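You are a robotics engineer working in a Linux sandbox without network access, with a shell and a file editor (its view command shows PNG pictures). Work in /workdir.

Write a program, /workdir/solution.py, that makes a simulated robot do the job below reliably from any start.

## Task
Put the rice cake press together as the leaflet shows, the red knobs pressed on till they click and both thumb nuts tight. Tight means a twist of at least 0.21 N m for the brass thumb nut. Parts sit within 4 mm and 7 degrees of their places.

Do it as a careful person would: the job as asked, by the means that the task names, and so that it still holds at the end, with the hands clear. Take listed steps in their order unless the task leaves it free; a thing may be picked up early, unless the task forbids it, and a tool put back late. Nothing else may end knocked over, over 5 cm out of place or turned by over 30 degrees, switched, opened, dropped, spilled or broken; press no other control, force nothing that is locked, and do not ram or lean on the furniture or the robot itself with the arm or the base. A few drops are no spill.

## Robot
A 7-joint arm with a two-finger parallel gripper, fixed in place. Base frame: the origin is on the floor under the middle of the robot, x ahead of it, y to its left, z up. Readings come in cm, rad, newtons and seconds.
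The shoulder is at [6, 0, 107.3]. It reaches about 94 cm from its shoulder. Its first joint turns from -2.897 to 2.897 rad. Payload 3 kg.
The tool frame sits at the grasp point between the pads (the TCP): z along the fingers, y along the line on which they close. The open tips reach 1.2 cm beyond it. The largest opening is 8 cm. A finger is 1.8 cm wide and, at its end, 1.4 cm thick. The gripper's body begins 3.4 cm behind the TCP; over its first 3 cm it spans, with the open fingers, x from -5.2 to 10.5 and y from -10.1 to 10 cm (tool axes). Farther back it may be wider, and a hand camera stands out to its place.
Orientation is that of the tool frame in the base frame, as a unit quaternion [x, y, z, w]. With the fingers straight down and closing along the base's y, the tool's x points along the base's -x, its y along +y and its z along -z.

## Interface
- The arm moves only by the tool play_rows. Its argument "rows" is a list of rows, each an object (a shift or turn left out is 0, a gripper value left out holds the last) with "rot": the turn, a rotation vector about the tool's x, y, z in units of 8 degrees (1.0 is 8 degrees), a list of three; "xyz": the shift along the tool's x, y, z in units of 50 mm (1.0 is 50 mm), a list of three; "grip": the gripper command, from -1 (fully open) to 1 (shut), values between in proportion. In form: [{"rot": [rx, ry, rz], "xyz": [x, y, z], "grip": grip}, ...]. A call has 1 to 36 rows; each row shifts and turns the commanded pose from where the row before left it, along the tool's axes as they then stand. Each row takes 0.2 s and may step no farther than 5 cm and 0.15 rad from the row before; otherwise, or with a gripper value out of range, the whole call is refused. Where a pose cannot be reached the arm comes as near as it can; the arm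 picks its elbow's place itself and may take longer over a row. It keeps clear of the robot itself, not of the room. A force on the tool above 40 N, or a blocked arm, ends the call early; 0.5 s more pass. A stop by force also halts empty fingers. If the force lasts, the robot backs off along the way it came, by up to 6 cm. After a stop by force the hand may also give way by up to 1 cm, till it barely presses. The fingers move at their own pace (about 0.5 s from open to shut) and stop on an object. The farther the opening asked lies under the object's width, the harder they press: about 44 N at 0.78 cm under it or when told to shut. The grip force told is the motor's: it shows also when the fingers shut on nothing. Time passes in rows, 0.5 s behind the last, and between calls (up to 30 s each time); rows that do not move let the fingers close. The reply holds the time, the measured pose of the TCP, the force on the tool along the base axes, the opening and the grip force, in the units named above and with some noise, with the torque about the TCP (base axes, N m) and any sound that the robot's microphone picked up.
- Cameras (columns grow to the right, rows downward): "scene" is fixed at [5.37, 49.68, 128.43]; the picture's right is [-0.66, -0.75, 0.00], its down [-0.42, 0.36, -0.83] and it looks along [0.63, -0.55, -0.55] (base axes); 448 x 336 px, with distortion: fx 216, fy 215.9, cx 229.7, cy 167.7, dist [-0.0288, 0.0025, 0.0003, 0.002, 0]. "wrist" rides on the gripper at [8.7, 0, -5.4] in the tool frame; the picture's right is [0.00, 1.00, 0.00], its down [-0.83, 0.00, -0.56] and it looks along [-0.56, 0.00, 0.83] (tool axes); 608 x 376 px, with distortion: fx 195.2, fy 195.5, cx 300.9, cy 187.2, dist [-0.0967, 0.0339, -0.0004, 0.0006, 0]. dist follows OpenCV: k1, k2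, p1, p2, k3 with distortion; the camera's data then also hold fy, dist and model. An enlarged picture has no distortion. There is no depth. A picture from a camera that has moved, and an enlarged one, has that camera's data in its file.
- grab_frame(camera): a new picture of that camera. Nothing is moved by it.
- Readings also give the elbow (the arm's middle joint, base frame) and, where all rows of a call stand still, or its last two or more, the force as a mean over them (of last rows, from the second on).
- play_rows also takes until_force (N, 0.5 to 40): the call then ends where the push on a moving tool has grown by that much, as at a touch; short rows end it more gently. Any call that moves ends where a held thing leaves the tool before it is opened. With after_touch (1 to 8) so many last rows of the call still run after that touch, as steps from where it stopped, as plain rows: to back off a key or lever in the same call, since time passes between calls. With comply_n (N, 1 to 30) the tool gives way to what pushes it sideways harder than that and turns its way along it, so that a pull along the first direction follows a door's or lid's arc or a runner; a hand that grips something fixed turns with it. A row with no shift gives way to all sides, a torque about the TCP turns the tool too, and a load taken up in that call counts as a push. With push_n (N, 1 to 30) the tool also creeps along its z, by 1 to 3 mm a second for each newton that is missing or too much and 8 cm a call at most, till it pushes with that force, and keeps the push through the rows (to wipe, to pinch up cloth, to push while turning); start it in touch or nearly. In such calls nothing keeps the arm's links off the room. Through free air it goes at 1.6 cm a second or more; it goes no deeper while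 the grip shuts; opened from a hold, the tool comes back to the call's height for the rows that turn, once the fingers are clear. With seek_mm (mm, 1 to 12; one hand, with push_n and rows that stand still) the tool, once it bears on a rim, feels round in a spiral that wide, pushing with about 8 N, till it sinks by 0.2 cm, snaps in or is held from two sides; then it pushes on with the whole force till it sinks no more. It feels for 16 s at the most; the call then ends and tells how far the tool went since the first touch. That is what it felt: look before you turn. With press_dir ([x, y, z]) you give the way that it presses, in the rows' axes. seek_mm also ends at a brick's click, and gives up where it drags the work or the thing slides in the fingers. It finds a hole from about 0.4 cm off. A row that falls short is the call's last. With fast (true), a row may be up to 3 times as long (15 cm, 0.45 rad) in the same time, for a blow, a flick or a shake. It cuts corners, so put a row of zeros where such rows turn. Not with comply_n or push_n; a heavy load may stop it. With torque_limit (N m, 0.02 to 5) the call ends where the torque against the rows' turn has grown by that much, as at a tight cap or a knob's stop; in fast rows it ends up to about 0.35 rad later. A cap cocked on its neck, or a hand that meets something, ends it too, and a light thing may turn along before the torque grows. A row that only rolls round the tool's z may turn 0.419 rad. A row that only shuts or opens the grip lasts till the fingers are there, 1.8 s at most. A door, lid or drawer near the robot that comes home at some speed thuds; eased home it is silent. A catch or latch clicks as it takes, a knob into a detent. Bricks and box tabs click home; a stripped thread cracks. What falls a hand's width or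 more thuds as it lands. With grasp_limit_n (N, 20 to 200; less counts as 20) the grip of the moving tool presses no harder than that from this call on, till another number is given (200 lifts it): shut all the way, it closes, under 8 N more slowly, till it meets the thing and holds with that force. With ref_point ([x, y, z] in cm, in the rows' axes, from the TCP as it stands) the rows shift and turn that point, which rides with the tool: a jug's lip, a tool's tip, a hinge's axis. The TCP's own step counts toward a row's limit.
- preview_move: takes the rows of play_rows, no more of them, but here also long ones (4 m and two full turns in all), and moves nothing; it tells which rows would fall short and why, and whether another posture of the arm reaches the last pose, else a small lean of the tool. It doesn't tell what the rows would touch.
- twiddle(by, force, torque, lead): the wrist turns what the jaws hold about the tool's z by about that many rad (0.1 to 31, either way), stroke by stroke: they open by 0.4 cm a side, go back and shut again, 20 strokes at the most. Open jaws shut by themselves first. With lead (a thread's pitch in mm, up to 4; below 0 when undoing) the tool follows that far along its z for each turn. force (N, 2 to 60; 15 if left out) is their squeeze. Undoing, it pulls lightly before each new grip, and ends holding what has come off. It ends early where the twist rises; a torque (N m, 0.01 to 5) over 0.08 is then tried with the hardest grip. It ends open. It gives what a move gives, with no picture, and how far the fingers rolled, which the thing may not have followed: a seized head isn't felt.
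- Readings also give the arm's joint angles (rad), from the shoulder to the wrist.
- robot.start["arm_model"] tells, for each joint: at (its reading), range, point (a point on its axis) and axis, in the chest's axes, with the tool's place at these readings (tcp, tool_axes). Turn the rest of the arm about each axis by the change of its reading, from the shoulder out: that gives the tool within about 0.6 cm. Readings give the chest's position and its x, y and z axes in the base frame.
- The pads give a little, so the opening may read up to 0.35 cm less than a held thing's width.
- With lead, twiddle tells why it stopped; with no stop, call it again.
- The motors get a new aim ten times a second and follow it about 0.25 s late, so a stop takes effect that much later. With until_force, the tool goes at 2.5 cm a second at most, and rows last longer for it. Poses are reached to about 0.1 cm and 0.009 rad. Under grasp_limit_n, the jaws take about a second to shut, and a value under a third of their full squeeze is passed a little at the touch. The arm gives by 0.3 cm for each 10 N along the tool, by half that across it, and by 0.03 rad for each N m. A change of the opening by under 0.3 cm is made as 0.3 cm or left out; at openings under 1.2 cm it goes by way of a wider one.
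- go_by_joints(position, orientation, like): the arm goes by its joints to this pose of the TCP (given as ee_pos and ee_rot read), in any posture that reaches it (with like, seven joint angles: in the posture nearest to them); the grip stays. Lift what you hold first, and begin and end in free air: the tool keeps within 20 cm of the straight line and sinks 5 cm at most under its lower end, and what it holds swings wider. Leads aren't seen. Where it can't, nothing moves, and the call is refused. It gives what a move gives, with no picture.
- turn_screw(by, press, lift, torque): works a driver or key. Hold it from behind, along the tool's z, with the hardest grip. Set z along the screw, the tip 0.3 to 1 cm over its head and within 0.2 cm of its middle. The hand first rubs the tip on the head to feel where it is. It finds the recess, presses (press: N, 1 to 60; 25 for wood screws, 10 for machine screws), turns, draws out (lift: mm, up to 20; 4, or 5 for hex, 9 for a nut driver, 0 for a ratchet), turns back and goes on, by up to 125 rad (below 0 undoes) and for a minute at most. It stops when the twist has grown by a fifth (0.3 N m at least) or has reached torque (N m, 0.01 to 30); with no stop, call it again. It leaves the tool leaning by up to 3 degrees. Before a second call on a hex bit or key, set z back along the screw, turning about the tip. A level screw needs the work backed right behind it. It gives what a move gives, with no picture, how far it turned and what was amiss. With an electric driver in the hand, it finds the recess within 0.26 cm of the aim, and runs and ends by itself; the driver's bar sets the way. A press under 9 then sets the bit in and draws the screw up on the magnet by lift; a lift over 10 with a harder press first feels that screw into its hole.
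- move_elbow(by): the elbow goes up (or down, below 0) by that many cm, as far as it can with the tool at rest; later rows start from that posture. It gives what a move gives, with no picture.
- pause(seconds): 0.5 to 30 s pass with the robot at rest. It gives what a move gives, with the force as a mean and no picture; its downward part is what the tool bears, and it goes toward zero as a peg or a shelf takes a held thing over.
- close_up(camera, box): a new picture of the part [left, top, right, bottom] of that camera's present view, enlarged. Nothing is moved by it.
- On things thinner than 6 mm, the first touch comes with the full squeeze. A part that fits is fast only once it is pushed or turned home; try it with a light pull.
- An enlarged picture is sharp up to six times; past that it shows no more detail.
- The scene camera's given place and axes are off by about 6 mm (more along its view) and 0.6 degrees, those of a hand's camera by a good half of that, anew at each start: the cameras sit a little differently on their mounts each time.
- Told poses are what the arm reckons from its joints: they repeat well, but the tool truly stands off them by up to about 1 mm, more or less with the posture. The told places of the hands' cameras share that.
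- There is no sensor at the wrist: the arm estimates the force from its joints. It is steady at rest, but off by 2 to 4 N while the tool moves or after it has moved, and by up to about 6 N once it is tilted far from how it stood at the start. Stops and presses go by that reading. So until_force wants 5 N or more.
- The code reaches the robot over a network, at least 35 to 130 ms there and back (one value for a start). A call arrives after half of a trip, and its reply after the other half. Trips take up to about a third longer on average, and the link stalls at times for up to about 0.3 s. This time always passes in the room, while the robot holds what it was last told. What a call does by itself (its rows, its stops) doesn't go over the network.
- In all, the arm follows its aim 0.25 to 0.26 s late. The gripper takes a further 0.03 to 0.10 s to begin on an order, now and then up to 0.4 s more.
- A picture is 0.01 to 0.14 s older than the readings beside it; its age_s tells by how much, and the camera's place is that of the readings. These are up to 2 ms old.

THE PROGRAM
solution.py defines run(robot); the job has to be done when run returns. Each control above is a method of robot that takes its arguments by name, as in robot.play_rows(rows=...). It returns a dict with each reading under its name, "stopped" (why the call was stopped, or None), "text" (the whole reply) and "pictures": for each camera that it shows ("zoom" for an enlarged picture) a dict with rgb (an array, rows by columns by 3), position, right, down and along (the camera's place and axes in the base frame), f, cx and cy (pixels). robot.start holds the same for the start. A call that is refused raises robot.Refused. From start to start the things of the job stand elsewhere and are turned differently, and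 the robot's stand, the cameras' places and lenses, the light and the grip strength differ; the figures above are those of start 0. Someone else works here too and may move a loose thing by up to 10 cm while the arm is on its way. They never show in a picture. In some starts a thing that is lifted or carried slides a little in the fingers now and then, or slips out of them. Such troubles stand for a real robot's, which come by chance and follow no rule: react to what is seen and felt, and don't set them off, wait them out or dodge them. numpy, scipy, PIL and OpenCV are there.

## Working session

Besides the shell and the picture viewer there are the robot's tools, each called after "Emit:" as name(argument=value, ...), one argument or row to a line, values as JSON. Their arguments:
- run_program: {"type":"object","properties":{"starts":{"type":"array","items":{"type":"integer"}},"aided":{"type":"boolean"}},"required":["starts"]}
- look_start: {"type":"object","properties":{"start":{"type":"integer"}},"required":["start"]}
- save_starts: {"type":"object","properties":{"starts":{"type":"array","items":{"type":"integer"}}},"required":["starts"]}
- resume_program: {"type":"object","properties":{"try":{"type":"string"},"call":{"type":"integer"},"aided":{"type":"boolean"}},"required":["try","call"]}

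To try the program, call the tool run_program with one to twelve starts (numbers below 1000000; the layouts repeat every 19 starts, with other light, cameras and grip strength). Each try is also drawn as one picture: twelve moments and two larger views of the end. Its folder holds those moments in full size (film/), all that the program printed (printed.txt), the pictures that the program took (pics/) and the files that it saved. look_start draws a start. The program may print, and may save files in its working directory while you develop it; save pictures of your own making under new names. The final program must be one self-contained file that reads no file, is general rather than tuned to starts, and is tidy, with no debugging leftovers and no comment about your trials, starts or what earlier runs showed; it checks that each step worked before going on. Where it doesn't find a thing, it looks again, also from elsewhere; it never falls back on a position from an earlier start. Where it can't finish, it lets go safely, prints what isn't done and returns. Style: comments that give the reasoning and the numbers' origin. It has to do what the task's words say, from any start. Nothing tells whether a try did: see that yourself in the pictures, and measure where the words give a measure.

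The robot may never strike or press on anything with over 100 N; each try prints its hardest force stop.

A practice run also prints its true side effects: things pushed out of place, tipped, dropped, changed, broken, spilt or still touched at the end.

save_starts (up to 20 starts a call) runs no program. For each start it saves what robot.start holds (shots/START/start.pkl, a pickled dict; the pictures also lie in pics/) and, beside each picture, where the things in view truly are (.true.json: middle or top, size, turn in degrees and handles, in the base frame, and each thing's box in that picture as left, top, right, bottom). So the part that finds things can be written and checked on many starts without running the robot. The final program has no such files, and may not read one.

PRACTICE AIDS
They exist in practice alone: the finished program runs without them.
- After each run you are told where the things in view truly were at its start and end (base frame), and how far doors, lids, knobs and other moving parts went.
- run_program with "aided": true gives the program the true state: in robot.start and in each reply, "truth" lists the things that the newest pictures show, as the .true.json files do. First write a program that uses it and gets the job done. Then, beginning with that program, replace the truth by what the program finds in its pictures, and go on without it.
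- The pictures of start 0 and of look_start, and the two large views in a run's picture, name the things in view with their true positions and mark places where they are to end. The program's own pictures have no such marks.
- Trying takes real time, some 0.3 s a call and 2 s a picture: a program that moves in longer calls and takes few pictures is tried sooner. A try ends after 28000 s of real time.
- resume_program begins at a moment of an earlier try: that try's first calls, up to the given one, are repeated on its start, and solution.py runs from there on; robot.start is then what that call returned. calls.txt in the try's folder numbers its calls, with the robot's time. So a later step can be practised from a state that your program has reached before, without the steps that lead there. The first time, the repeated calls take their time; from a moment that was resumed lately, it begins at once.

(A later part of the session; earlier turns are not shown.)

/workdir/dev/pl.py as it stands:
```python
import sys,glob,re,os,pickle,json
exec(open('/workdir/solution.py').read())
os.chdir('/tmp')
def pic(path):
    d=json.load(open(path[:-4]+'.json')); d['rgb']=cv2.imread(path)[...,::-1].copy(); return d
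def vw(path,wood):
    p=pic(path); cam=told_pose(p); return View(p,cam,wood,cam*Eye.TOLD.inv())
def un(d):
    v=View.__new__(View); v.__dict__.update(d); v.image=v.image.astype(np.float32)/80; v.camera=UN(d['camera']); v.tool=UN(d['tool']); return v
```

```bash
cd /workdir; sed -n 1,330p src/80_job.py
```

```text
# ---------------------------------------------------------------- handling parts

class Hands:
    """Takes parts up and sets them down."""

    def __init__(self, arm, eye, scout):
        self.arm, self.eye, self.scout, self.room = arm, eye, scout, arm.room
        self.sight = None                   # where in the tool frame the camera last saw the load
        self.idle_drags = 0                 # drags in a row that moved nothing; after each, another way is tried

    def take(self, thing, choose):
        """Looks at a loose part and picks it up by the grasp that `choose` gives for what is seen."""
        arm, kind = self.arm, thing.kind
        planned, before = choose(), thing.pose.place
        self.scout.locate(thing, planned)
        grasp = choose()
        if grasp is None:
            # Where there was only just room, a millimetre of the closer look decides it the other way.
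            if flat_distance(thing.pose.place, before) > 0.3:
                raise Trouble(f"the hand has no room at the {kind}")
            grasp = planned.shifted(thing.pose.place - before)
        log("grasp", kind, round(twist(grasp)), round(grasp.tilt), round(span(grasp), 1))  #dbg
        self.room.shunned.append(grasp)     # until it has worked
        self.close_on(thing, grasp)
        self.room.shunned.pop()
        arm.rise(4.0 if kind == "tube" else 1.5)                # off its peg, or off the table

    def close_on(self, thing, grasp):
        """Comes down on a part and grips it."""
        arm, kind = self.arm, thing.kind
        # A part looks the same when turned about its axis, so its frame is made to match the hand's.
        if kind in REVERSIBLE and grasp.axis(2) @ thing.pose.axis(2) > 0.01:
            thing.pose = turned_over(kind, thing.pose)
        thing.pose = spun(thing.pose, grasp.axis(1))
        tips = grasp.place[2] - tips_under(grasp.tilt)
        width, opening = width_of(kind, None if thing.fallen else tips - thing.pose.place[2]), gape(kind)
        if kind in SLABS:                   # each finger halves the gap to the next bar
            gap = self.room.without([thing]).gaps([grasp], finger_boxes(width), arm=False)[0]
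            opening = width + np.clip(gap, 0.25, 0.8)
        up = UP - grasp.axis(1)[2] * grasp.axis(1)
        near = thing.points()[np.linalg.norm(thing.points() - grasp.place, axis=1) < 6.0]
        over = grasp.shifted((max(near[:, 2].max(), TABLE + height_of("base")) - tips + 0.5) / up[2] * up)
        self.last_look(thing, over, opening)
        arm.settle(over, within=0.08)
        if arm.lower(grasp.place[2], 0.3, 8.0, up) > 0.25:
            raise Trouble(f"the fingers met something on the way to the {kind}")
        arm.settle(grasp, within=0.06)
        arm.grip(0.0)
        log("gripped", kind, arm.opening, arm.reply["finger_force"])  #dbg
        if not -0.4 < arm.opening - width < 0.3:
            raise Trouble(f"the fingers did not close on the {kind}")
        # The pads have centred the part and turned it parallel to themselves.
        hold = arm.pose.inv() * thing.pose
        arm.load, arm.width = thing, width
        arm.hold = Pose(hold.place * [1, 0, 1], Rotation.from_rotvec(hold.turn.as_rotvec() * Y))
        thing.fallen = thing.fallen and kind in ROUND
        if not thing.fallen:
            self.sight = self.see_load(arm.hold)

    def last_look(self, thing, over, opening):
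        """Brings the fingertips just `over` a part, and makes sure that it is still there."""
        kind, pose = thing.kind, thing.pose
        lengthwise = kind in SLABS and not thing.fallen and not thing.fitted
        # From 5 cm higher, a bar's far end shows past the palm.
        self.arm.travel(over.shifted(5.0 * lengthwise * UP), rest=2, opening=opening)
        view = self.eye.between()
        # A bar's height is left open, since it may lie on something thin.
        ways = (1,) if thing.fallen else (1, 2) if kind in SLABS else (1, 0)
        shifts = shifts_in(pose.axis(1), pose.axis(ways[-1]) * (len(ways) > 1), 0.5, 0.05)
        seen, support = fit([view], "fallen " + kind if thing.fallen else kind, pose, ways, shifts)
        log("last look", (pose.inv() * seen).place, round(support, 2))  #dbg
        if support < 0.3 or flat_distance(seen.place, pose.place) > 0.3:
            raise Trouble(f"the {kind} has moved")
        if lengthwise:
            if not far_hole_shown(view, kind, seen):
                raise Trouble(f"the {kind} has shifted along itself")
            self.arm.move(over, 1.0, rest=1)

    def see_load(self, hold):
        """The pose in the tool frame at which the camera sees the part in the fingers."""
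        view = self.eye.between()
        expected = view.tool * hold
        pose, support = fit_upright(view, self.arm.load.kind, expected, -1.3, 0.6)
        change = expected.inv() * pose  #dbg
        log("hold", self.arm.load.kind, change.place, change.turn.as_rotvec(degrees=True)[1].round(1), round(support, 2), self.arm.opening, "SLID" * int(abs(change.place[2]) > 0.2))  #dbg
        return view.tool.inv() * pose if support > 0.3 else hold

    def check_hold(self):
        """Sees how the part has slid or pivoted in the fingers since the last look, and allows for it."""
        sight = self.see_load(self.sight)
        change = self.sight.inv() * sight
        self.arm.hold, self.sight = self.arm.hold * Pose(change.place * [1, 0, 1], change.turn), sight

    def free_spots(self, later):
        """Places for the part in the hand: the barest first, then the nearer and more open the sooner."""
        thing, bench = self.arm.load, self.scout.bench
        room, kind = self.room.without([thing]), thing.kind
        others, litter = cKDTree(np.vstack([room.points(), later.points()])[:, :2]), cKDTree(room.litter[:, :2])
        footprint = np.unique(SHELLS[kind] * [1, 1, 0], axis=0)
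        spots, yaws = [], (0, 45, 90, 135) if kind in SLABS else (0,)
        for x, y, yaw in itertools.product(range(-51, 52, 3), np.arange(-21, 28, 1.5), yaws):
            spot = bench * standing([x, y, 0.0], yaw)
            covered = spot.apply(footprint)
            free = min(others.query(covered[:, :2])[0].min(), room.leaflet_gap(covered).min() - 3.0)
            if free > (0.5 if kind in SLABS else 3.3) and 40 < flat_distance(spot.place, SHOULDER) < 78 and \
                    min(depth_in(room.table, point) for point in covered) > (1.5 if kind in SLABS else 4.5):
                littered = litter.query_ball_point(covered[:, :2], 2.0, return_length=True).sum()
                spots.append(((littered, flat_distance(spot.place, self.arm.pose.place) - 6 * min(free, 10.0)), spot))
        return [spot for _, spot in sorted(spots, key=lambda spot: spot[0])]

    def spot_for(self, hold, lean, later):
        """A free spot and the tool's pose there; if possible one where the part can be taken up again,
        even in the room `later`."""
        arm, kind = self.arm, self.arm.load.kind
        room, makeshift = self.room.without([arm.load]), None

        def allowed(tool):
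            # The hand can tilt far over a lying part only if that points away from the robot.
            astray = wrap(bearing((tool * arm.hold).axis(2)) - azimuth(tool.place))
            return at_ease(tool) and (lean < 60 or abs(astray) < 25)

        for spot in self.free_spots(later):
            tool, mark = best_pose(room, kind, spot, hold, twist(arm.pose), allowed)
            if mark > 0:
                makeshift = makeshift or (spot, tool)
                lying = standing(spot.place, bearing((tool * arm.hold).axis(2))) * laid(kind, lying_lean(kind))
                if all(best_pose(r, kind, spot, hold_for(kind, 0))[1] > (kind not in SLABS) for r in (room, later)) \
                        and (lean < 60 or fallen_grasp(room, Thing(kind, lying), 60.0) is not None):
                    return spot, tool
        if makeshift is None:
            raise Trouble("there is no free spot on the table")
        return makeshift

    def set_aside(self, later):
        """Stands the part in the hand on a free spot."""
        arm, thing, kind = self.arm, self.arm.load, self.arm.load.kind
        if not thing.fallen:
            self.check_hold()
        hold, lean = set_down(kind, arm.hold) if thing.fallen else (arm.hold, 0.0)
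        spot, tool = self.spot_for(hold, lean, later)
        if thing.fallen:                    # the hand is carried upright, and tilted only over the spot
            arm.travel(self.scout.clear_of_all(Pose(tool.place, hand_down(tool.yaw))))
        arm.travel(tool.shifted((2.6 if kind in SLABS else 1.0) * UP), rest=1)
        arm.lower(tool.place[2] - (0.6 if thing.fallen else 0.1))
        log("aside", kind, spot.place, round(spot.yaw), round(arm.pose.place[2] - tool.place[2], 2), "tilt", round(tool.tilt), round(arm.pose.tilt), "lean", lean, "q", np.array(arm.reply["joint angles"]))  #dbg
        if arm.pose.place[2] > tool.place[2] + 0.85:
            self.room.avoid(Thing(kind, spot))
            raise Trouble(f"the {kind} met something over its spot")
        self.let_go()
        thing.pose = standing(spot.place, tool.yaw)
        arm.rise(max(height_of(kind) - TIPS[kind] + 0.8, 2.0), 0.6)
        if thing.fallen and not self.scout.inspect(thing):
            raise Trouble(f"the {kind} has rolled away")
        if thing.fallen and lean < 60:      # it should have stood, so the spot may be uneven
            self.room.avoid(Thing(kind, spot))

    def drag(self, thing):
        """Draws a part that cannot be gripped toward the open, with shut fingertips on its top."""
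        arm, before = self.arm, middle_of(thing.kind, thing.pose)
        drag = drag_for(self.room, thing, 3 * self.idle_drags)
        if drag is None:
            raise Trouble(f"the hand cannot get at the {thing.kind}")
        tool, shift = drag
        self.room.shunned.append(tool)      # until the hand has got there
        arm.travel(tool.shifted(1.0 * UP), rest=1, opening=0.0)
        self.room.shunned.pop()
        met = arm.lower(tool.place[2] - 0.8, 0.1, 6.0) > 0.15       # inside a ring they may meet nothing
        pressing = {"push_n": 5.0, "press_dir": arm.pose.turn.inv().apply(-UP).tolist()}
        arm.follow(line(arm.pose, arm.pose.shifted(shift), 0.3), **(pressing if met else {"until_force": 10.0}))
        log("DRAG", thing.kind, met, shift, arm.pose.place - tool.place, round(tool.tilt))  #dbg
        arm.rise(3.0)
        thing.pose = thing.pose.shifted(shift * 0.7)
        if not self.scout.inspect(thing):
            raise Trouble(f"the {thing.kind} has rolled away")
        self.idle_drags = (self.idle_drags + 1) * (flat_distance(before, middle_of(thing.kind, thing.pose)) < 1.0)

    def topple(self, thing, tool, shift):
        """Tips over a bar that stands on its edge, with shut fingertips against its upper rim."""
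        arm = self.arm
        arm.travel(tool.shifted(2.0 * UP), rest=1, opening=0.0)
        arm.settle(tool.shifted(2.0 * UP), within=0.1)
        if arm.lower(tool.place[2], 0.3) < 0.25:
            arm.follow(line(arm.pose, tool.shifted(shift), 0.2), until_force=10.0)
        log("TOPPLE", thing.kind, shift, arm.pose.place - tool.place, round(tool.tilt))  #dbg
        arm.rise(3.0)
        thing.pose = thing.pose.shifted(at_height(shift, 0.0))
        if not self.scout.inspect(thing):
            raise Trouble(f"the {thing.kind} is not where it should have fallen")

    def let_go(self):
        thing, self.arm.load = self.arm.load, None
        thing.pose = self.arm.pose * self.arm.hold
        self.arm.grip(gape(thing.kind))


# ---------------------------------------------------------------- the job

# what a round part goes onto, and the height of that thing's foot over the table
TARGETS = {"ring": ("cup", 1.3), "tamper": ("ring", 1.3), "tube": ("post", 0.0), "knob": ("pin", 1.3),
           "nut": ("post", 0.0)}
SEATED = {"tamper": "stem", "nut": "wheel"}     # parts that look different on their seats
# how far over its seat a nut meets its thread, a knob its catch, and a tube's rounded mouth may seem to be
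PLAY = {"nut": 0.75, "knob": 0.15, "tube": 0.1}
LEAD = 1.25                                 # mm, the pitch of the posts' M8 thread
TIGHT = 0.28                                # N m: the 0.21 asked for and the 0.07 that a reading may be off


class Job:
    def __init__(self, robot):
        self.robot = robot
        self.room = Room()
        self.arm = Arm(robot, self.room)
        self.eye = Eye(robot, self.arm)
        self.scout = Scout(robot, self.arm, self.eye, self.room)
        self.hands = Hands(self.arm, self.eye, self.scout)
        self.todo = [(kind, x) for kind, (places, _, _) in STEPS.items() for x in places]
        self.begun = None                   # the part that is on its guide at the next seat, but not yet home
        # A picture that shows nothing of what is sought may also leave an array empty.
        self.mishaps = (Trouble, robot.Refused, ValueError, IndexError, cv2.error)

    def seat(self, kind, x):
        return self.scout.base.pose * Pose([x, 0.0, STEPS[kind][2]])

    def room_for(self, kind):
        """The room with the press built up to this kind of part, and without the loose parts."""
        room = self.room.without([thing for thing in self.room.things if thing.kind in STEPS])
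        for other in list(STEPS)[:list(STEPS).index(kind) + 1]:
            room.things += [Thing(other, self.seat(other, x)) for x in STEPS[other][0]]
        return room

    # ------------------------------------------------------------ getting hold of the next part

    def move_aside(self, thing, blocked=None):
        """Takes a part to a free spot, away from the lane in which the arm comes to a `blocked` one."""
        self.hands.take(thing, lambda: any_grasp(self.room, thing, twist(self.arm.pose)))
        later = self.room_for(thing.kind)
        if blocked is not None:
            lane = standing(at_height(blocked.pose.place, TABLE), azimuth(blocked.pose.place))
            later.clutter = np.vstack([later.clutter, lane.apply(np.mgrid[-36:10:3, -8:9:4, :1].reshape(3, -1).T)])
        self.hands.set_aside(later)

    def fetch_early(self):
        """Moves the parts that the growing press would shut in, such as between itself and the leaflet."""
        for thing in [thing for kind in ROUND for thing in self.room.loose(kind)]:
            if thing not in self.room.things or flat_distance(thing.pose.place, self.scout.base.pose.place) > 32:
                continue
            later = self.room_for(thing.kind)
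            for bold in (False, True):
                if any_grasp(later, thing, bold=bold) is not None:
                    break
                if any_grasp(self.room, thing, bold=bold) is not None:
                    log("EARLY", thing.kind, thing.pose.place)  #dbg
                    self.move_aside(thing)
                    break

    def in_the_way(self, thing):
        """A loose part that has to go before the hand can grip this one, or at least drag it; or None."""
        room = self.room
        near = sorted((other for kind in ROUND for other in room.loose(kind) if other is not thing),
                      key=lambda other: flat_distance(other.pose.place, thing.pose.place))[:6]
        for way_in in (any_grasp, drag_for):
            if way_in(room.without(near), thing) is not None and way_in(room, thing) is None:
                groups = (group for count in (1, 2, 3) for group in itertools.combinations(near, count)
                          if way_in(room.without(group), thing) is not None)
                for other in itertools.chain.from_iterable(groups):
                    if any_grasp(room, other) is not None:
                        return other
        return None

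    def clear(self, things):
        """Gets one of these parts to a better spot, or else what is in its way; failing that, drags one."""
        for thing in things:
            push = topple_for(self.room, thing)
            if push is not None:
                return self.hands.topple(thing, *push)
        log("CLEAR", things[0].kind, things[0].pose.place)  #dbg
        for thing in things:
            if (thing.kind in ROUND or thing.fallen) and any_grasp(self.room, thing) is not None:
                return self.move_aside(thing)
        for thing in things:
            other = self.in_the_way(thing)
            if other is not None:
                log("CLEAR for it", other.kind, other.pose.place)  #dbg
                return self.move_aside(other, thing)
        self.hands.drag(things[self.hands.idle_drags % len(things)])

    def tidy(self, due):
        """Stands up the fallen parts, but for a bar that is `due`. One that is hemmed in can wait for its turn,
        unless it is near the press."""
        press = cKDTree(np.vstack([thing.points() for thing in self.room.things if thing.fitted])[:, :2])
        for _ in range(8):
            fallen = [thing for kind in STEPS if kind in ROUND or kind != due for thing in self.room.loose(kind)
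                      if thing.fallen and (press.query(thing.points()[:, :2])[0].min() < 10.0
                                           or any_grasp(self.room, thing) is not None)]
            if not fallen:
                return
            self.clear(fallen)

    def crowding(self, kind, seat):
        """The loose part that leaves the hand no room at a seat, or None."""
        def mark(gone):
            return max(best_pose(self.room.without(gone), kind, lowest(kind, seat, again=True), hold_for(kind, tilt))[1]
                       for tilt in tilts_for(kind))

        near = [thing for other in ROUND for thing in self.room.loose(other)
                if flat_distance(thing.pose.place, seat.place) < 18]
        if kind in SLABS or not near or not mark([]) <= 0 < mark(near):
            return None
        return max(near, key=lambda thing: mark([thing]) - flat_distance(thing.pose.place, seat.place) / 100)

    def fetch(self, kind, x):
        """Picks up a part of this kind so that it can go to its seat, if need be by way of a better spot."""
        room, seat = self.room, self.seat(kind, x)
        for _ in range(6):
            crowding = self.crowding(kind, seat)
            things = [crowding] if crowding else room.loose(kind)
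            things.sort(key=lambda thing: flat_distance(thing.pose.place, SHOULDER))
            if not things:
                raise Trouble(f"no {kind} is to be seen")
            for thing in things:
                if thing.kind == kind and grasp_for_seat(room, thing, seat) is not None:
                    return self.hands.take(thing, lambda: grasp_for_seat(room, thing, seat, twist(self.arm.pose)))
            self.clear(things)
        raise Trouble(f"the hand cannot get at any {kind}")

    # ------------------------------------------------------------ fitting it

    def aim(self, kind, x):
```

```bash
cd /workdir; sed -n 331,652p src/80_job.py
```

```text
        """Measures the seat of the part in the hand and goes over it; returns the part's pose there."""
        arm, scout = self.arm, self.scout
        seat = self.seat(kind, x)
        tool, _ = best_pose(self.room.without([arm.load]), kind, lowest(kind, seat), arm.hold, twist(arm.pose))
        if tool is None:
            raise Trouble(f"the seat of the {kind} is out of reach")
        if kind in SLABS:
            scout.measure_posts(tool.turn)
            seat = self.seat(kind, x)
            seat = standing(seat.place, wrap(seat.yaw, tool.yaw - 90, 180))
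        else:
            feature, foot = TARGETS[kind]
            found = scout.measure(feature, scout.base.pose * Pose([x, 0.0, foot]), tool.turn)
            seat = standing(at_height(found.place, seat.place[2]), tool.yaw)
        log("aim", kind, round(twist(tool)), round(tool.tilt))  #dbg
        self.hands.check_hold()
        arm.travel(self.tool_at(seat, STEPS[kind][1][0] + 1.5), rest=2)
        self.hands.check_hold()
        return seat

    def tool_at(self, seat, level):
        """The tool's pose that has its load over a seat, with its foot `level` over the table."""
        return Pose(at_height(seat.place, TABLE + level), seat.turn) * self.arm.hold.inv()

    def slide(self, z):
        """Lowers the part along what it is on until the TCP is at `z`; returns what is left of the way.

        Rubbing can stop the arm too, so it goes on for as long as it gains ground.
        """
        arm = self.arm
        while arm.pose.place[2] - z > 0.12:
            before = arm.pose.place[2]
            arm.lower(z, 0.4 if before - z > 0.7 else 0.1, 10.0)
            if before - arm.pose.place[2] < 0.1:
                break
        return arm.pose.place[2] - z

    def level(self):
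        """Turns the bar in the hand level about its higher end."""
        arm, bar = self.arm, self.arm.pose * self.arm.hold
        ends = bar.apply(POSTS)[:, 2]
        log("level", round(np.ptp(ends), 2), arm.reply["force"])  #dbg
        if np.ptp(ends) > 0.3:
            arm.move(standing(at_height(bar.place, ends.max()), bar.yaw) * arm.hold.inv(), 0.15, rest=1)

    def slide_bar(self, seat):
        """Takes a bar down its posts. If one end lags, the bar pivots between the pads and wedges at
        about 4 degrees; it comes free when it is turned back."""
        home = seat.place[2] - TABLE
        for _ in range(6):
            self.slide(self.tool_at(seat, home + 0.4).place[2])
            left = self.slide(self.tool_at(seat, home - 0.05).place[2])
            log("home", self.arm.load.kind, round(left, 2), self.arm.reply["force"])  #dbg
            if left < 0.3:
                return
            for _ in range(2):
                self.hands.check_hold()
                self.level()

    def thread(self, seat, level):
        """Gets the part in the hand onto what it meets `level` over the table; returns whether it is on."""
        arm, kind = self.arm, self.arm.load.kind
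        ends = POSTS if kind in SLABS else np.zeros((1, 3))

        def depth():
            return TABLE + level - (arm.pose * arm.hold).apply(ends)[:, 2].max()

        if depth() > 0.25:
            return True
        over = self.tool_at(seat, level + (0.35 if kind in SLABS else 0.2))
        if self.slide(over.place[2]) < 0.3:
            arm.settle(over, arm.hold.apply(ends), 0.06 if kind in SLABS else 0.03 if kind == "ring" else 0.045)
        arm.lower(self.tool_at(seat, level - (0.6 if kind in SLABS else 0.45)).place[2], 0.07)
        if kind in SLABS:
            # An end that catches is not felt, since the bar pivots between the pads; but it is seen.
            self.hands.check_hold()
            for radius in (0.12, 0.2, 0.3):
                log("thread", kind, level, "depth", round(depth(), 2))  #dbg
                if depth() < 0.25:
                    log("STIR", radius)  #dbg
                    arm.stir(radius, 0.4)
                    self.hands.check_hold()
                else:  #dbg
                    break  #dbg
            if depth() > 0.25:
                self.level()
        elif depth() < 0.25:
            log("thread", kind, level, "depth", round(depth(), 2))  #dbg
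            arm.push(8.0, 3, seek_mm=3.0)
            log("SOUGHT", kind, (seat.inv() * arm.pose * arm.hold).place, (seat.inv() * arm.pose * arm.hold).turn.as_rotvec(degrees=True), round(depth(), 2))  #dbg
        return depth() > 0.25

    def lower_home(self, seat):
        """Takes the part in the hand down its guide and lets go; a nut goes only as far as its thread."""
        arm, thing = self.arm, self.arm.load
        _, meets, home = STEPS[thing.kind]
        guided = all(self.thread(seat, level) for level in meets)
        if guided and thing.kind in SLABS:
            self.slide_bar(seat)
        elif guided:
            # It goes down as far as the hand has room, and slides what is left.
            stops = [self.tool_at(seat, home + z) for z in np.arange(0.0, 4.0, 0.2)]
            stop = stops[int(np.argmax(self.room.without([thing]).gaps(stops, HAND) > 0.35))]
            self.slide(stop.place[2] + PLAY.get(thing.kind, 0.0) + 0.4)
            left = self.slide(stop.place[2] - 0.05)
            log("home", thing.kind, round(stop.place[2] - stops[0].place[2], 2), round(left, 2), arm.reply["force"])  #dbg
            if thing.kind == "knob":
                self.press()
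            elif left > PLAY.get(thing.kind, 0.0) + 0.3:
                arm.push(8.0, 3, seek_mm=2.0)
                log("SOUGHT low", thing.kind, round(arm.pose.place[2] - stop.place[2], 2))  #dbg
        self.hands.let_go()

    def press(self):
        """Presses on the knob, harder step by step, until it clicks."""
        arm = self.arm
        for force in (10.0, 15.0, 20.0, 25.0, 30.0):
            if "snap" not in arm.heard:
                arm.push(force, 8)
                log("press", force, arm.pose.place[2], arm.reply["force"])  #dbg
        arm.push(2.0, 5)
        if "snap" not in arm.heard:         # the push ends at 30 N; the arm stops by itself at 40
            arm.lower(arm.pose.place[2] - 1.3, 0.05, 34.0)
            arm.push(2.0, 5)

    def find_on_guide(self, thing, seat):
        """Looks for a part on its seat and above it, up to where it was let go; returns its pose or None."""
        arm, kind = self.arm, thing.kind
        highest = max(thing.pose.place[2] - seat.place[2], 0.0) + 0.6
        top = thing.pose.place[2] + height_of(kind)
        if flat_distance(arm.pose.place, seat.place) > 1.5 or arm.pose.place[2] > top + 3.0:
            over = seat.shifted((highest + height_of(kind) - TIPS[kind]) * UP)
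            arm.travel(self.seat_grasp(thing, over), rest=2, opening=gape(kind))
        view = self.eye.between()
        seat = standing(seat.place, wrap(seat.yaw, arm.pose.yaw - 90, 180) if kind in SLABS else arm.pose.yaw)
        fits = [fit_upright(view, SEATED.get(kind, kind), seat.shifted(z * UP), -0.4, 0.9)
                for z in np.arange(0.0, highest, 1.2)]
        # A tube's wall fits at any height; so the lowest of the fits that are about as good is taken.
        pose, support = max(fits, key=lambda found: found[1] - 0.04 * found[0].place[2])
        # The plate's sides look the same with a post through one of its cups, so a cup has to fit too.
        cup = pose * Pose(CUP_X[1] * X)
        if kind == "plate" and fit([view], "cup", cup, (0, 1), shifts_in(X, Y, 0.2, 0.05))[1] < 0.2:
            return None
        log("after", kind, (seat.inv() * pose).place, round(support, 2), (seat.inv() * pose).turn.as_rotvec(degrees=True)[1].round(1))  #dbg
        return pose if support > 0.3 else None

    def seat_grasp(self, thing, pose):
        """A grasp on a part that is at this pose on its guide."""
        room = self.room.without([thing])
        for tilt in tilts_for(thing.kind):
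            tool, mark = best_pose(room, thing.kind, pose, hold_for(thing.kind, tilt), twist(self.arm.pose))
            if mark > 0:
                return tool
        raise Trouble(f"the hand has no room at the seat of the {thing.kind}")

    def bring_home(self, thing, seat):
        """Works a part down its guide, with a new grip each time, until it is seen on its seat."""
        arm, kind = self.arm, thing.kind
        for _ in range(4):
            if arm.load is not None:
                self.lower_home(seat)
            pose = self.find_on_guide(thing, seat)
            if pose is None:
                self.begun = None
                self.scout.lose(thing)
                raise Trouble(f"the {kind} is not seen on its seat")
            # The job allows 4 mm; the camera tells a height to 1.5 mm.
            if pose.place[2] - seat.place[2] < 0.25 + PLAY.get(kind, 0.0) and (kind != "knob" or "snap" in arm.heard):
                thing.pose, self.begun = seat, None
                return
            log("REGRIP", kind)  #dbg
            thing.pose = pose
            if kind == "tube" and pose.place[2] < lowest(kind, seat).place[2]:
                pose = lowest(kind, seat, again=True)
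            self.hands.close_on(thing, self.seat_grasp(thing, standing(pose.place, pose.yaw)))
            arm.rise(0.3, 0.1)
        raise Trouble(f"the {kind} sticks on its way down")

    def is_tight(self, tool):
        """Whether the nut between the jaws withstands the twist that is asked for.

        The pads pass on most just after they lie flat on two of its twelve sides, so they are turned by up
        to a twelfth of a turn. The reading is noisy and drifts with the joints' angles; so the same turn is
        made with open jaws first, and two readings in a row are averaged.
        """
        arm, steps = self.arm, np.arange(9)

        def readings(opening):
            arm.move(tool, rest=1)
            arm.settle(tool, within=0.05)
            arm.grip(opening)
            for _ in steps:
                arm.move(arm.pose.nudged(np.append(np.zeros(5), 0.06)), rest=2)
                yield arm.reply["moment"][2]

        idle = np.polyval(np.polyfit(steps, list(readings(gape("nut"))), 1), steps)
        twists = [0.0]
        for reading, zero in zip(readings(0.0), idle):
            twists.append(reading - zero)
            if np.mean(twists[-2:]) > TIGHT:
                break
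        arm.grip(gape("nut"))
        log("twist", round(twist(tool)), round(np.mean(twists[-2:]), 2), np.array(twists))  #dbg
        return np.mean(twists[-2:]) > TIGHT

    def screw(self, nut):
        """Turns down the nut, which is on its thread, until it is seen on the bar and felt to be tight."""
        arm = self.arm
        for _ in range(8):
            yaw = azimuth(nut.pose.place) + max(twist(arm.pose), TWIST[0] + 30.0)      # with room to turn on
            tool = standing(nut.pose.place, yaw) * hold_for("nut", 0).inv()
            if flat_distance(arm.pose.place, tool.place) > 0.5 or arm.pose.place[2] > tool.place[2] + 1.5:
                tool = best_pose(self.room.without([nut]), "nut", nut.pose, hold_for("nut", 0))[0]
                arm.travel(tool.shifted(3.0 * UP), rest=2, opening=gape("nut"))
            pose = self.find_on_guide(nut, nut.pose)
            if pose is None:
                raise Trouble("the nut is not seen on its post")
            height = pose.place[2] - nut.pose.place[2]
            tool = tool.shifted(max(height, 0.0) * UP)
            arm.settle(tool, within=0.05)
            if height < 0.15 and arm.stalled and self.is_tight(tool):
                return
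            arm.twiddle(by=31.0, force=15.0, torque=0.3, lead=LEAD)
        raise Trouble("the nut does not get tight")

    # ------------------------------------------------------------ the whole of it

    def begin(self, thing):
        """Takes up a part as begun if it is upright over the seat that is due, and low enough to be guided."""
        kind, x = self.todo[0]
        if (thing.kind == kind and flat_distance(thing.pose.place, self.seat(kind, x).place) < 0.8
                and thing.pose.axis(2)[2] > 0.95 and thing.pose.place[2] < TABLE + STEPS[kind][1][0] - 0.1):
            self.begun, thing.fitted, thing.fallen = thing, True, False
        return thing is self.begun

    def free_hand(self):
        """Gets the hand out and empty."""
        arm, thing = self.arm, self.arm.load
        if thing is None:
            arm.grip(min(arm.opening + 1.0, 8.0))
        else:
            thing.pose = arm.pose * arm.hold
            if self.begin(thing):           # pulling it back up could jam it
                self.hands.let_go()
            elif not arm.holding():
                self.scout.lose(thing)
                arm.load = None
        arm.back_out()
        if arm.load is not None:
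            self.hands.set_aside(self.room_for(thing.kind))

    def insist(self, action):
        """Does something; after each trouble anew, with an empty hand and a new look over the table."""
        for attempt in range(15):
            try:
                if attempt:
                    self.free_hand()
                    if self.scout.explored:
                        self.scout.survey()
                return action()
            except self.mishaps as trouble:
                print(f"Looking again, since {trouble}.")
                log("TROUBLE", trouble, self.arm.pose.place, self.arm.opening, "" if isinstance(trouble, Trouble) else traceback.format_exc())  #dbg
                last = trouble
        raise Trouble(last)

    def fit_part(self, kind, x):
        """Gets a part of this kind onto the seat at `x` along the base."""
        seat = self.seat(kind, x)
        if self.begun is None and not any(map(self.begin, self.room.loose(kind))):
            self.tidy(kind)
            self.fetch_early()
            self.fetch(kind, x)
            seat, self.arm.heard = self.aim(kind, x), ""
            if not self.thread(seat, STEPS[kind][1][0]):
                raise Trouble(f"the {kind} did not go on")
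            self.begun, self.arm.load.fitted = self.arm.load, True
        thing = self.begun
        self.bring_home(thing, seat)
        return thing

    def step(self, kind, x):
        thing = self.insist(lambda: self.fit_part(kind, x))
        if kind == "nut":
            # Tightening the second nut may settle the bar under the first, so that one is then tried again.
            earlier = [other for other in self.room.without([thing]).things if other.kind == kind and other.fitted]
            for nut in [thing, *earlier]:
                self.insist(lambda: self.screw(nut))
        self.arm.back_out(max(height_of(kind) - TIPS[kind] + 0.8, 2.0))

    def build(self):
        if not self.scout.explored:  #dbg
            self.insist(self.scout.explore)  #dbg
        self.insist(self.scout.explore)  #fin
        while self.todo:
            self.step(*self.todo[0])
            del self.todo[0]

    def withdraw(self):
        """Leaves the hand empty and clear of everything; after a finished job, in front of the press."""
        arm = self.arm
        try:
            if self.todo:
                self.free_hand()
            else:
                front = self.scout.base.pose * standing([0.0, -16.0, 0.0], 90.0)
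                arm.travel(self.scout.clear_of_all(self.eye.above(front.place, hand_down(front.yaw), 24.0)))
        except self.mishaps:
            if arm.load is not None:        # no free spot could be reached, so it is set on what is under it
                arm.follow(line(arm.pose, Pose(at_height(arm.pose.place, TABLE), arm.pose.turn), 0.4), until_force=7.0)
                self.hands.let_go()
        arm.back_out(8.0)


def run(robot):
    job = Job(robot)
    try:
        job.build()
        print("The press is put together: the knobs have clicked and both nuts are tight.")
    except job.mishaps as trouble:
        print(f"Giving up, since {trouble}. Not done: {', '.join(kind for kind, _ in job.todo)}.")
    job.withdraw()
```

```bash
cd /workdir; cp -r src src_bak13; cat dev/sim.py; cat dev/t73.py; cat dev/tail.py; cat dev/build.py; nproc
```

```text
from lib import *
import lib
OUT=[]
def lg(*a):
    if a[0] in ('EARLY','ASIDE for'): OUT.append(a[0].split()[0]+':'+str(a[1]))
    if a[0]=='travel': FL.append(a[-1])
lib.log=lg; lib.log_reply=lambda r:None; FL=[]
def mkjob(st):
    job=Job.__new__(Job); r=job.room=Room()
    for t in st['things']:
        th=Thing(t['kind'],None); th.__dict__.update(t); th.pose=UN(t['pose']); r.things.append(th)
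    r.leaflet=(UN(st['leaflets'][0][0]),st['leaflets'][0][1]); r.clutter=st['clutter']; r.table=st['table']
    arm=job.arm=Arm.__new__(Arm); arm.room=r; arm.load=None; arm.opening=8; arm.pose=Pose(at_height(UN(st['bench']).place,105),hand_down(azimuth(UN(st['bench']).place)+45)); arm.heard=''; arm.reply={'joint angles':[0]*7}
    def travel(goal,rest=0,opening=None):
        arm.route(goal,arm.opening); arm.pose=goal
    arm.travel=travel; arm.lower=lambda z,*a,**k:setattr(arm,"pose",Pose(at_height(arm.pose.place,z),arm.pose.turn)) or 0; arm.grip=lambda o:setattr(arm,'opening',o)
    arm.rise=lambda by,step=1:setattr(arm,'pose',arm.pose.shifted(by*UP))
    sc=job.scout=Scout(None,arm,None,r); sc.bench=UN(st['bench']); sc.base=r.things[0]
    h=job.hands=Hands(arm,None,sc); h.check_hold=lambda:None
    def take(thing,choose):
        g=choose(); thing.pose=standing(thing.pose.place,g.yaw); arm.pose=g; arm.load=thing; arm.hold=g.inv()*thing.pose; arm.opening=width_of(thing.kind)
        if abs(g.tilt)>20 or span(g)>70.5 or not at_ease(g): OUT.append('(%s t%d s%.1f tw%d h%.1f o%.1f)'%(thing.kind,round(g.tilt),span(g),twist(g),g.place[2]-tips_under(g.tilt)-73,flat_distance(g.place,thing.pose.place)))
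        arm.rise(2)
    h.take=take
    return job
def sim(st):
    job=mkjob(st); arm=job.arm
    for k in STEPS:
        for x in STEPS[k][0]:
            try:
                job.fetch_early(); job.fetch(k,x)
                tool,mark=best_pose(job.room.without([arm.load]),k,lowest(k,job.seat(k,x)),arm.hold,twist(arm.pose))
                if mark<.1: OUT.append('[seat %s %.2f]'%(k,mark))
                if tool is None: raise Trouble('seat out of reach')
                arm.load.pose=job.seat(k,x); arm.load.fitted=True; arm.load=None; arm.pose=tool.shifted(3*UP)
            except Trouble as e:
                OUT.append('FAIL %s %s: %s %s'%(k,x,e,[(t.pose.place[:2].round(1),round(flat_distance(t.pose.place,SHOULDER),1)) for t in job.room.loose(k)])); return job
    return job
if __name__=='__main__':
    for s in map(int,sys.argv[1:]):
        t0=time.time(); sim(pickle.load(open(f'/workdir/states/{s}.pkl','rb'))); print(s,' '.join(OUT),'%ds'%(time.time()-t0),flush=True); OUT.clear()
exec(open('/workdir/dev/pl.py').read())
tool=Pose([63.53,47.15,78.77],Rotation.from_quat([0.893,0.369,0.239,-0.099]))
print(tool.yaw,tool.tilt,twist(tool),span(tool),wrist_angles(tool),at_ease(tool))
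for b in (standing([47.0,43.6,73],-44),standing([46.8,43.2,73],-42.3)):
  for x in POST_X:
    print([tool.inv().apply(b.apply([x,0,z])).round(2) for z in (16.2,12.8)])
r=Room(); r.things=[Thing('base',standing([47.0,43.6,73],-44))]
print(r.gaps([tool,tool.shifted(-2*UP)],HAND+finger_boxes(0)))


# ================================================================ development only
import pickle, time, os, sys, traceback, json
np.set_printoptions(suppress=True, linewidth=250, precision=2)
DEV = dict(calls=0, t=0.0, n=0, f=None)

def log(*a):
    if DEV['f'] is None: DEV['f'] = open('log.txt', 'w')
    print('%4d %5.0f' % (DEV['calls'], DEV['t']), *a, file=DEV['f'], flush=True)

def log_reply(r):
    DEV['t'] = r['t']
    extra = {k: v for k, v in r.items() if k not in ('stopped', 'text', 't', 'ee_pos', 'ee_rot', 'force', 'moment', 'grip_width', 'finger_force', 'joint angles', 'elbow', "joints allow a turn about the tool's z of", 'chest position', 'chest axes', 'pictures', 'arm_model', 'truth', 'mean force')}
    extra = {k: v for k, v in extra.items() if 'times; it has' not in k and not k.startswith('stopped in') and k != 'stops so far'}
    if r['stopped'] or extra: log('   !', (r['stopped'] or '')[:70], r['ee_pos'], r['force'], r['grip_width'], extra)

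def tilt_of(p): return float(np.degrees(np.arcsin(p.axis(2) @ heading(p.yaw))))

def slim(v):
    w = View.__new__(View); w.__dict__.update(v.__dict__); w.image = np.clip(v.image * 80, 0, 255).astype(np.uint8); return w.__dict__ | dict(camera=(v.camera.place, v.camera.turn.as_quat()), tool=(v.tool.place, v.tool.turn.as_quat()))

def keep(tag, views):
    os.makedirs('views', exist_ok=True)
    pickle.dump([slim(v) for v in views], open('views/%04d_%s.pkl' % (DEV['calls'], tag.replace(' ', '_')), 'wb'))

_find_fallen = find_fallen
def find_fallen(views, kind, floor, others):
    out = _find_fallen(views, kind, floor, others); ims = []; os.makedirs('fits', exist_ok=True)
    for v in views:
        im = (v.image * np.array([160, 120, 76]) * .85).clip(0, 255).astype(np.uint8)[..., ::-1].copy()
        for p in Trace(v, 'fallen ' + kind, out[0]).pixels: cv2.circle(im, (int(round(p[0])), int(round(p[1]))), 1, (255, 0, 255), -1)
        ims.append(cv2.resize(im, (400, 248), interpolation=cv2.INTER_AREA))
    cv2.imwrite('fits/%04d_inspect_%s_%d.jpg' % (DEV['calls'], kind.replace(' ', ''), floor.place[2] - TABLE), np.hstack(ims))
    return out

_fit = fit
def fit(views, kind, pose, free, *a, **k):
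    out = _fit(views, kind, pose, free, *a, **k)
    if len(a) < 2 and 'reaches' not in k:
        os.makedirs('fits', exist_ok=True); v = views[0]
        im = (v.image * np.array([160, 120, 76]) * .85).clip(0, 255).astype(np.uint8)[..., ::-1].copy()
        for p in Trace(v, kind, out[0]).pixels: cv2.circle(im, (int(round(p[0])), int(round(p[1]))), 1, (255, 0, 255), -1)
        name = 'fits/%04d_%s_%s' % (DEV['calls'], sys._getframe(1).f_code.co_name, kind.replace(' ', ''))
        cv2.imwrite(name + '.jpg', im)
        pickle.dump((slim(v), kind, (pose.place, pose.turn.as_quat()), (out[0].place, out[0].turn.as_quat()), out[1]), open(name + '.pkl', 'wb'))
    return out

class Counted:
    def __init__(s, r): s.r = r; s.start = r.start; s.Refused = r.Refused
    def __getattr__(s, name):
        f = getattr(s.r, name)
        def g(**k):
            DEV['calls'] += 1
            return f(**k)
        return g

def P(p): return None if p is None else (p.place, p.turn.as_quat())
def UN(p): return None if p is None else Pose(p[0], Rotation.from_quat(p[1]))
def save(job, name):
    r = job.room; os.makedirs('state', exist_ok=True)
    pickle.dump(dict(calls=DEV['calls'], things=[{**t.__dict__, 'pose': P(t.pose)} for t in r.things], leaflets=[(P(p), w) for p, w in [r.leaflet] * (r.leaflet is not None)], clutter=r.clutter, table=r.table,
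                     mount=P(job.eye.mount), wood=job.eye.wood, lens=job.eye.lens, bench=P(job.scout.bench)), open('state/%s.pkl' % name, 'wb'))
    log('=====', name)

def load(robot, path):
    d = pickle.load(open(path, 'rb')); DEV['calls'] = d['calls']
    robot.start = dict(robot.start, pictures=dict(wrist=d['lens']))
    job = Job(robot); r = job.room
    for t in d['things']:
        th = Thing(t['kind'], None); th.__dict__.update(t); th.pose = UN(t['pose']); r.things.append(th)
    r.leaflet = [(UN(p), w) for p, w in d['leaflets']][0]; r.clutter = d['clutter']; r.table = d['table']
    job.eye.mount = UN(d['mount']); job.eye.wood = d['wood']; job.scout.bench = UN(d['bench']); job.scout.base = [t for t in r.things if t.kind == 'base'][0]
    job.scout.explored = True; next(job.scout.shifts); del job.todo[:NAMES.index(os.path.basename(path)[:-4])]
    return job

_Job, _run, _step = Job, run, Job.step
NAMES = [k.replace(' ', '') + str(i) for k in STEPS for i, x in enumerate(STEPS[k][0])]
class Until(BaseException): pass
def step(job, k, x):
    name = NAMES[-len(job.todo)]; save(job, name)
    if UNTIL == name: raise Until()
    _step(job, k, x)
    if len(job.todo) == 1: log('DONE')
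Job.step = step
def run(robot):
    global Job
    robot = Counted(robot); t0 = time.time()
    try:
        if RESUME:
            job = load(robot, RESUME); Job = lambda r: job
        _run(robot)
    except Until: pass
    except Exception as e:
        log(traceback.format_exc()); print('FAILED', repr(e))
    log('real', round(time.time() - t0), 'cpu', round(time.process_time()))
import glob, sys, re
args = dict(a.split('=') for a in sys.argv[1:] if '=' in a)
src = ''.join(open(f).read() for f in sorted(glob.glob('/workdir/src/*.py')))
if 'final' in sys.argv:
    src = ''.join(l for l in src.splitlines(True) if not l.rstrip().endswith('#dbg')).replace('  #fin', '')
else:
    src = ''.join(l for l in src.splitlines(True) if not l.rstrip().endswith('#fin'))
    src += open('/workdir/dev/tail.py').read() + '\nRESUME = %r\nUNTIL = %r\nKINDS = %r\n' % (args.get('resume') and '/workdir/runs/%s/state/%s.pkl' % tuple(args['resume'].split(':')), args.get('until'), args.get('kinds'))
    if 'exp' in args: src += open('/workdir/dev/%s.py' % args['exp']).read()
open('/workdir/solution.py', 'w').write(src); compile(src, 'solution.py', 'exec')
2
```

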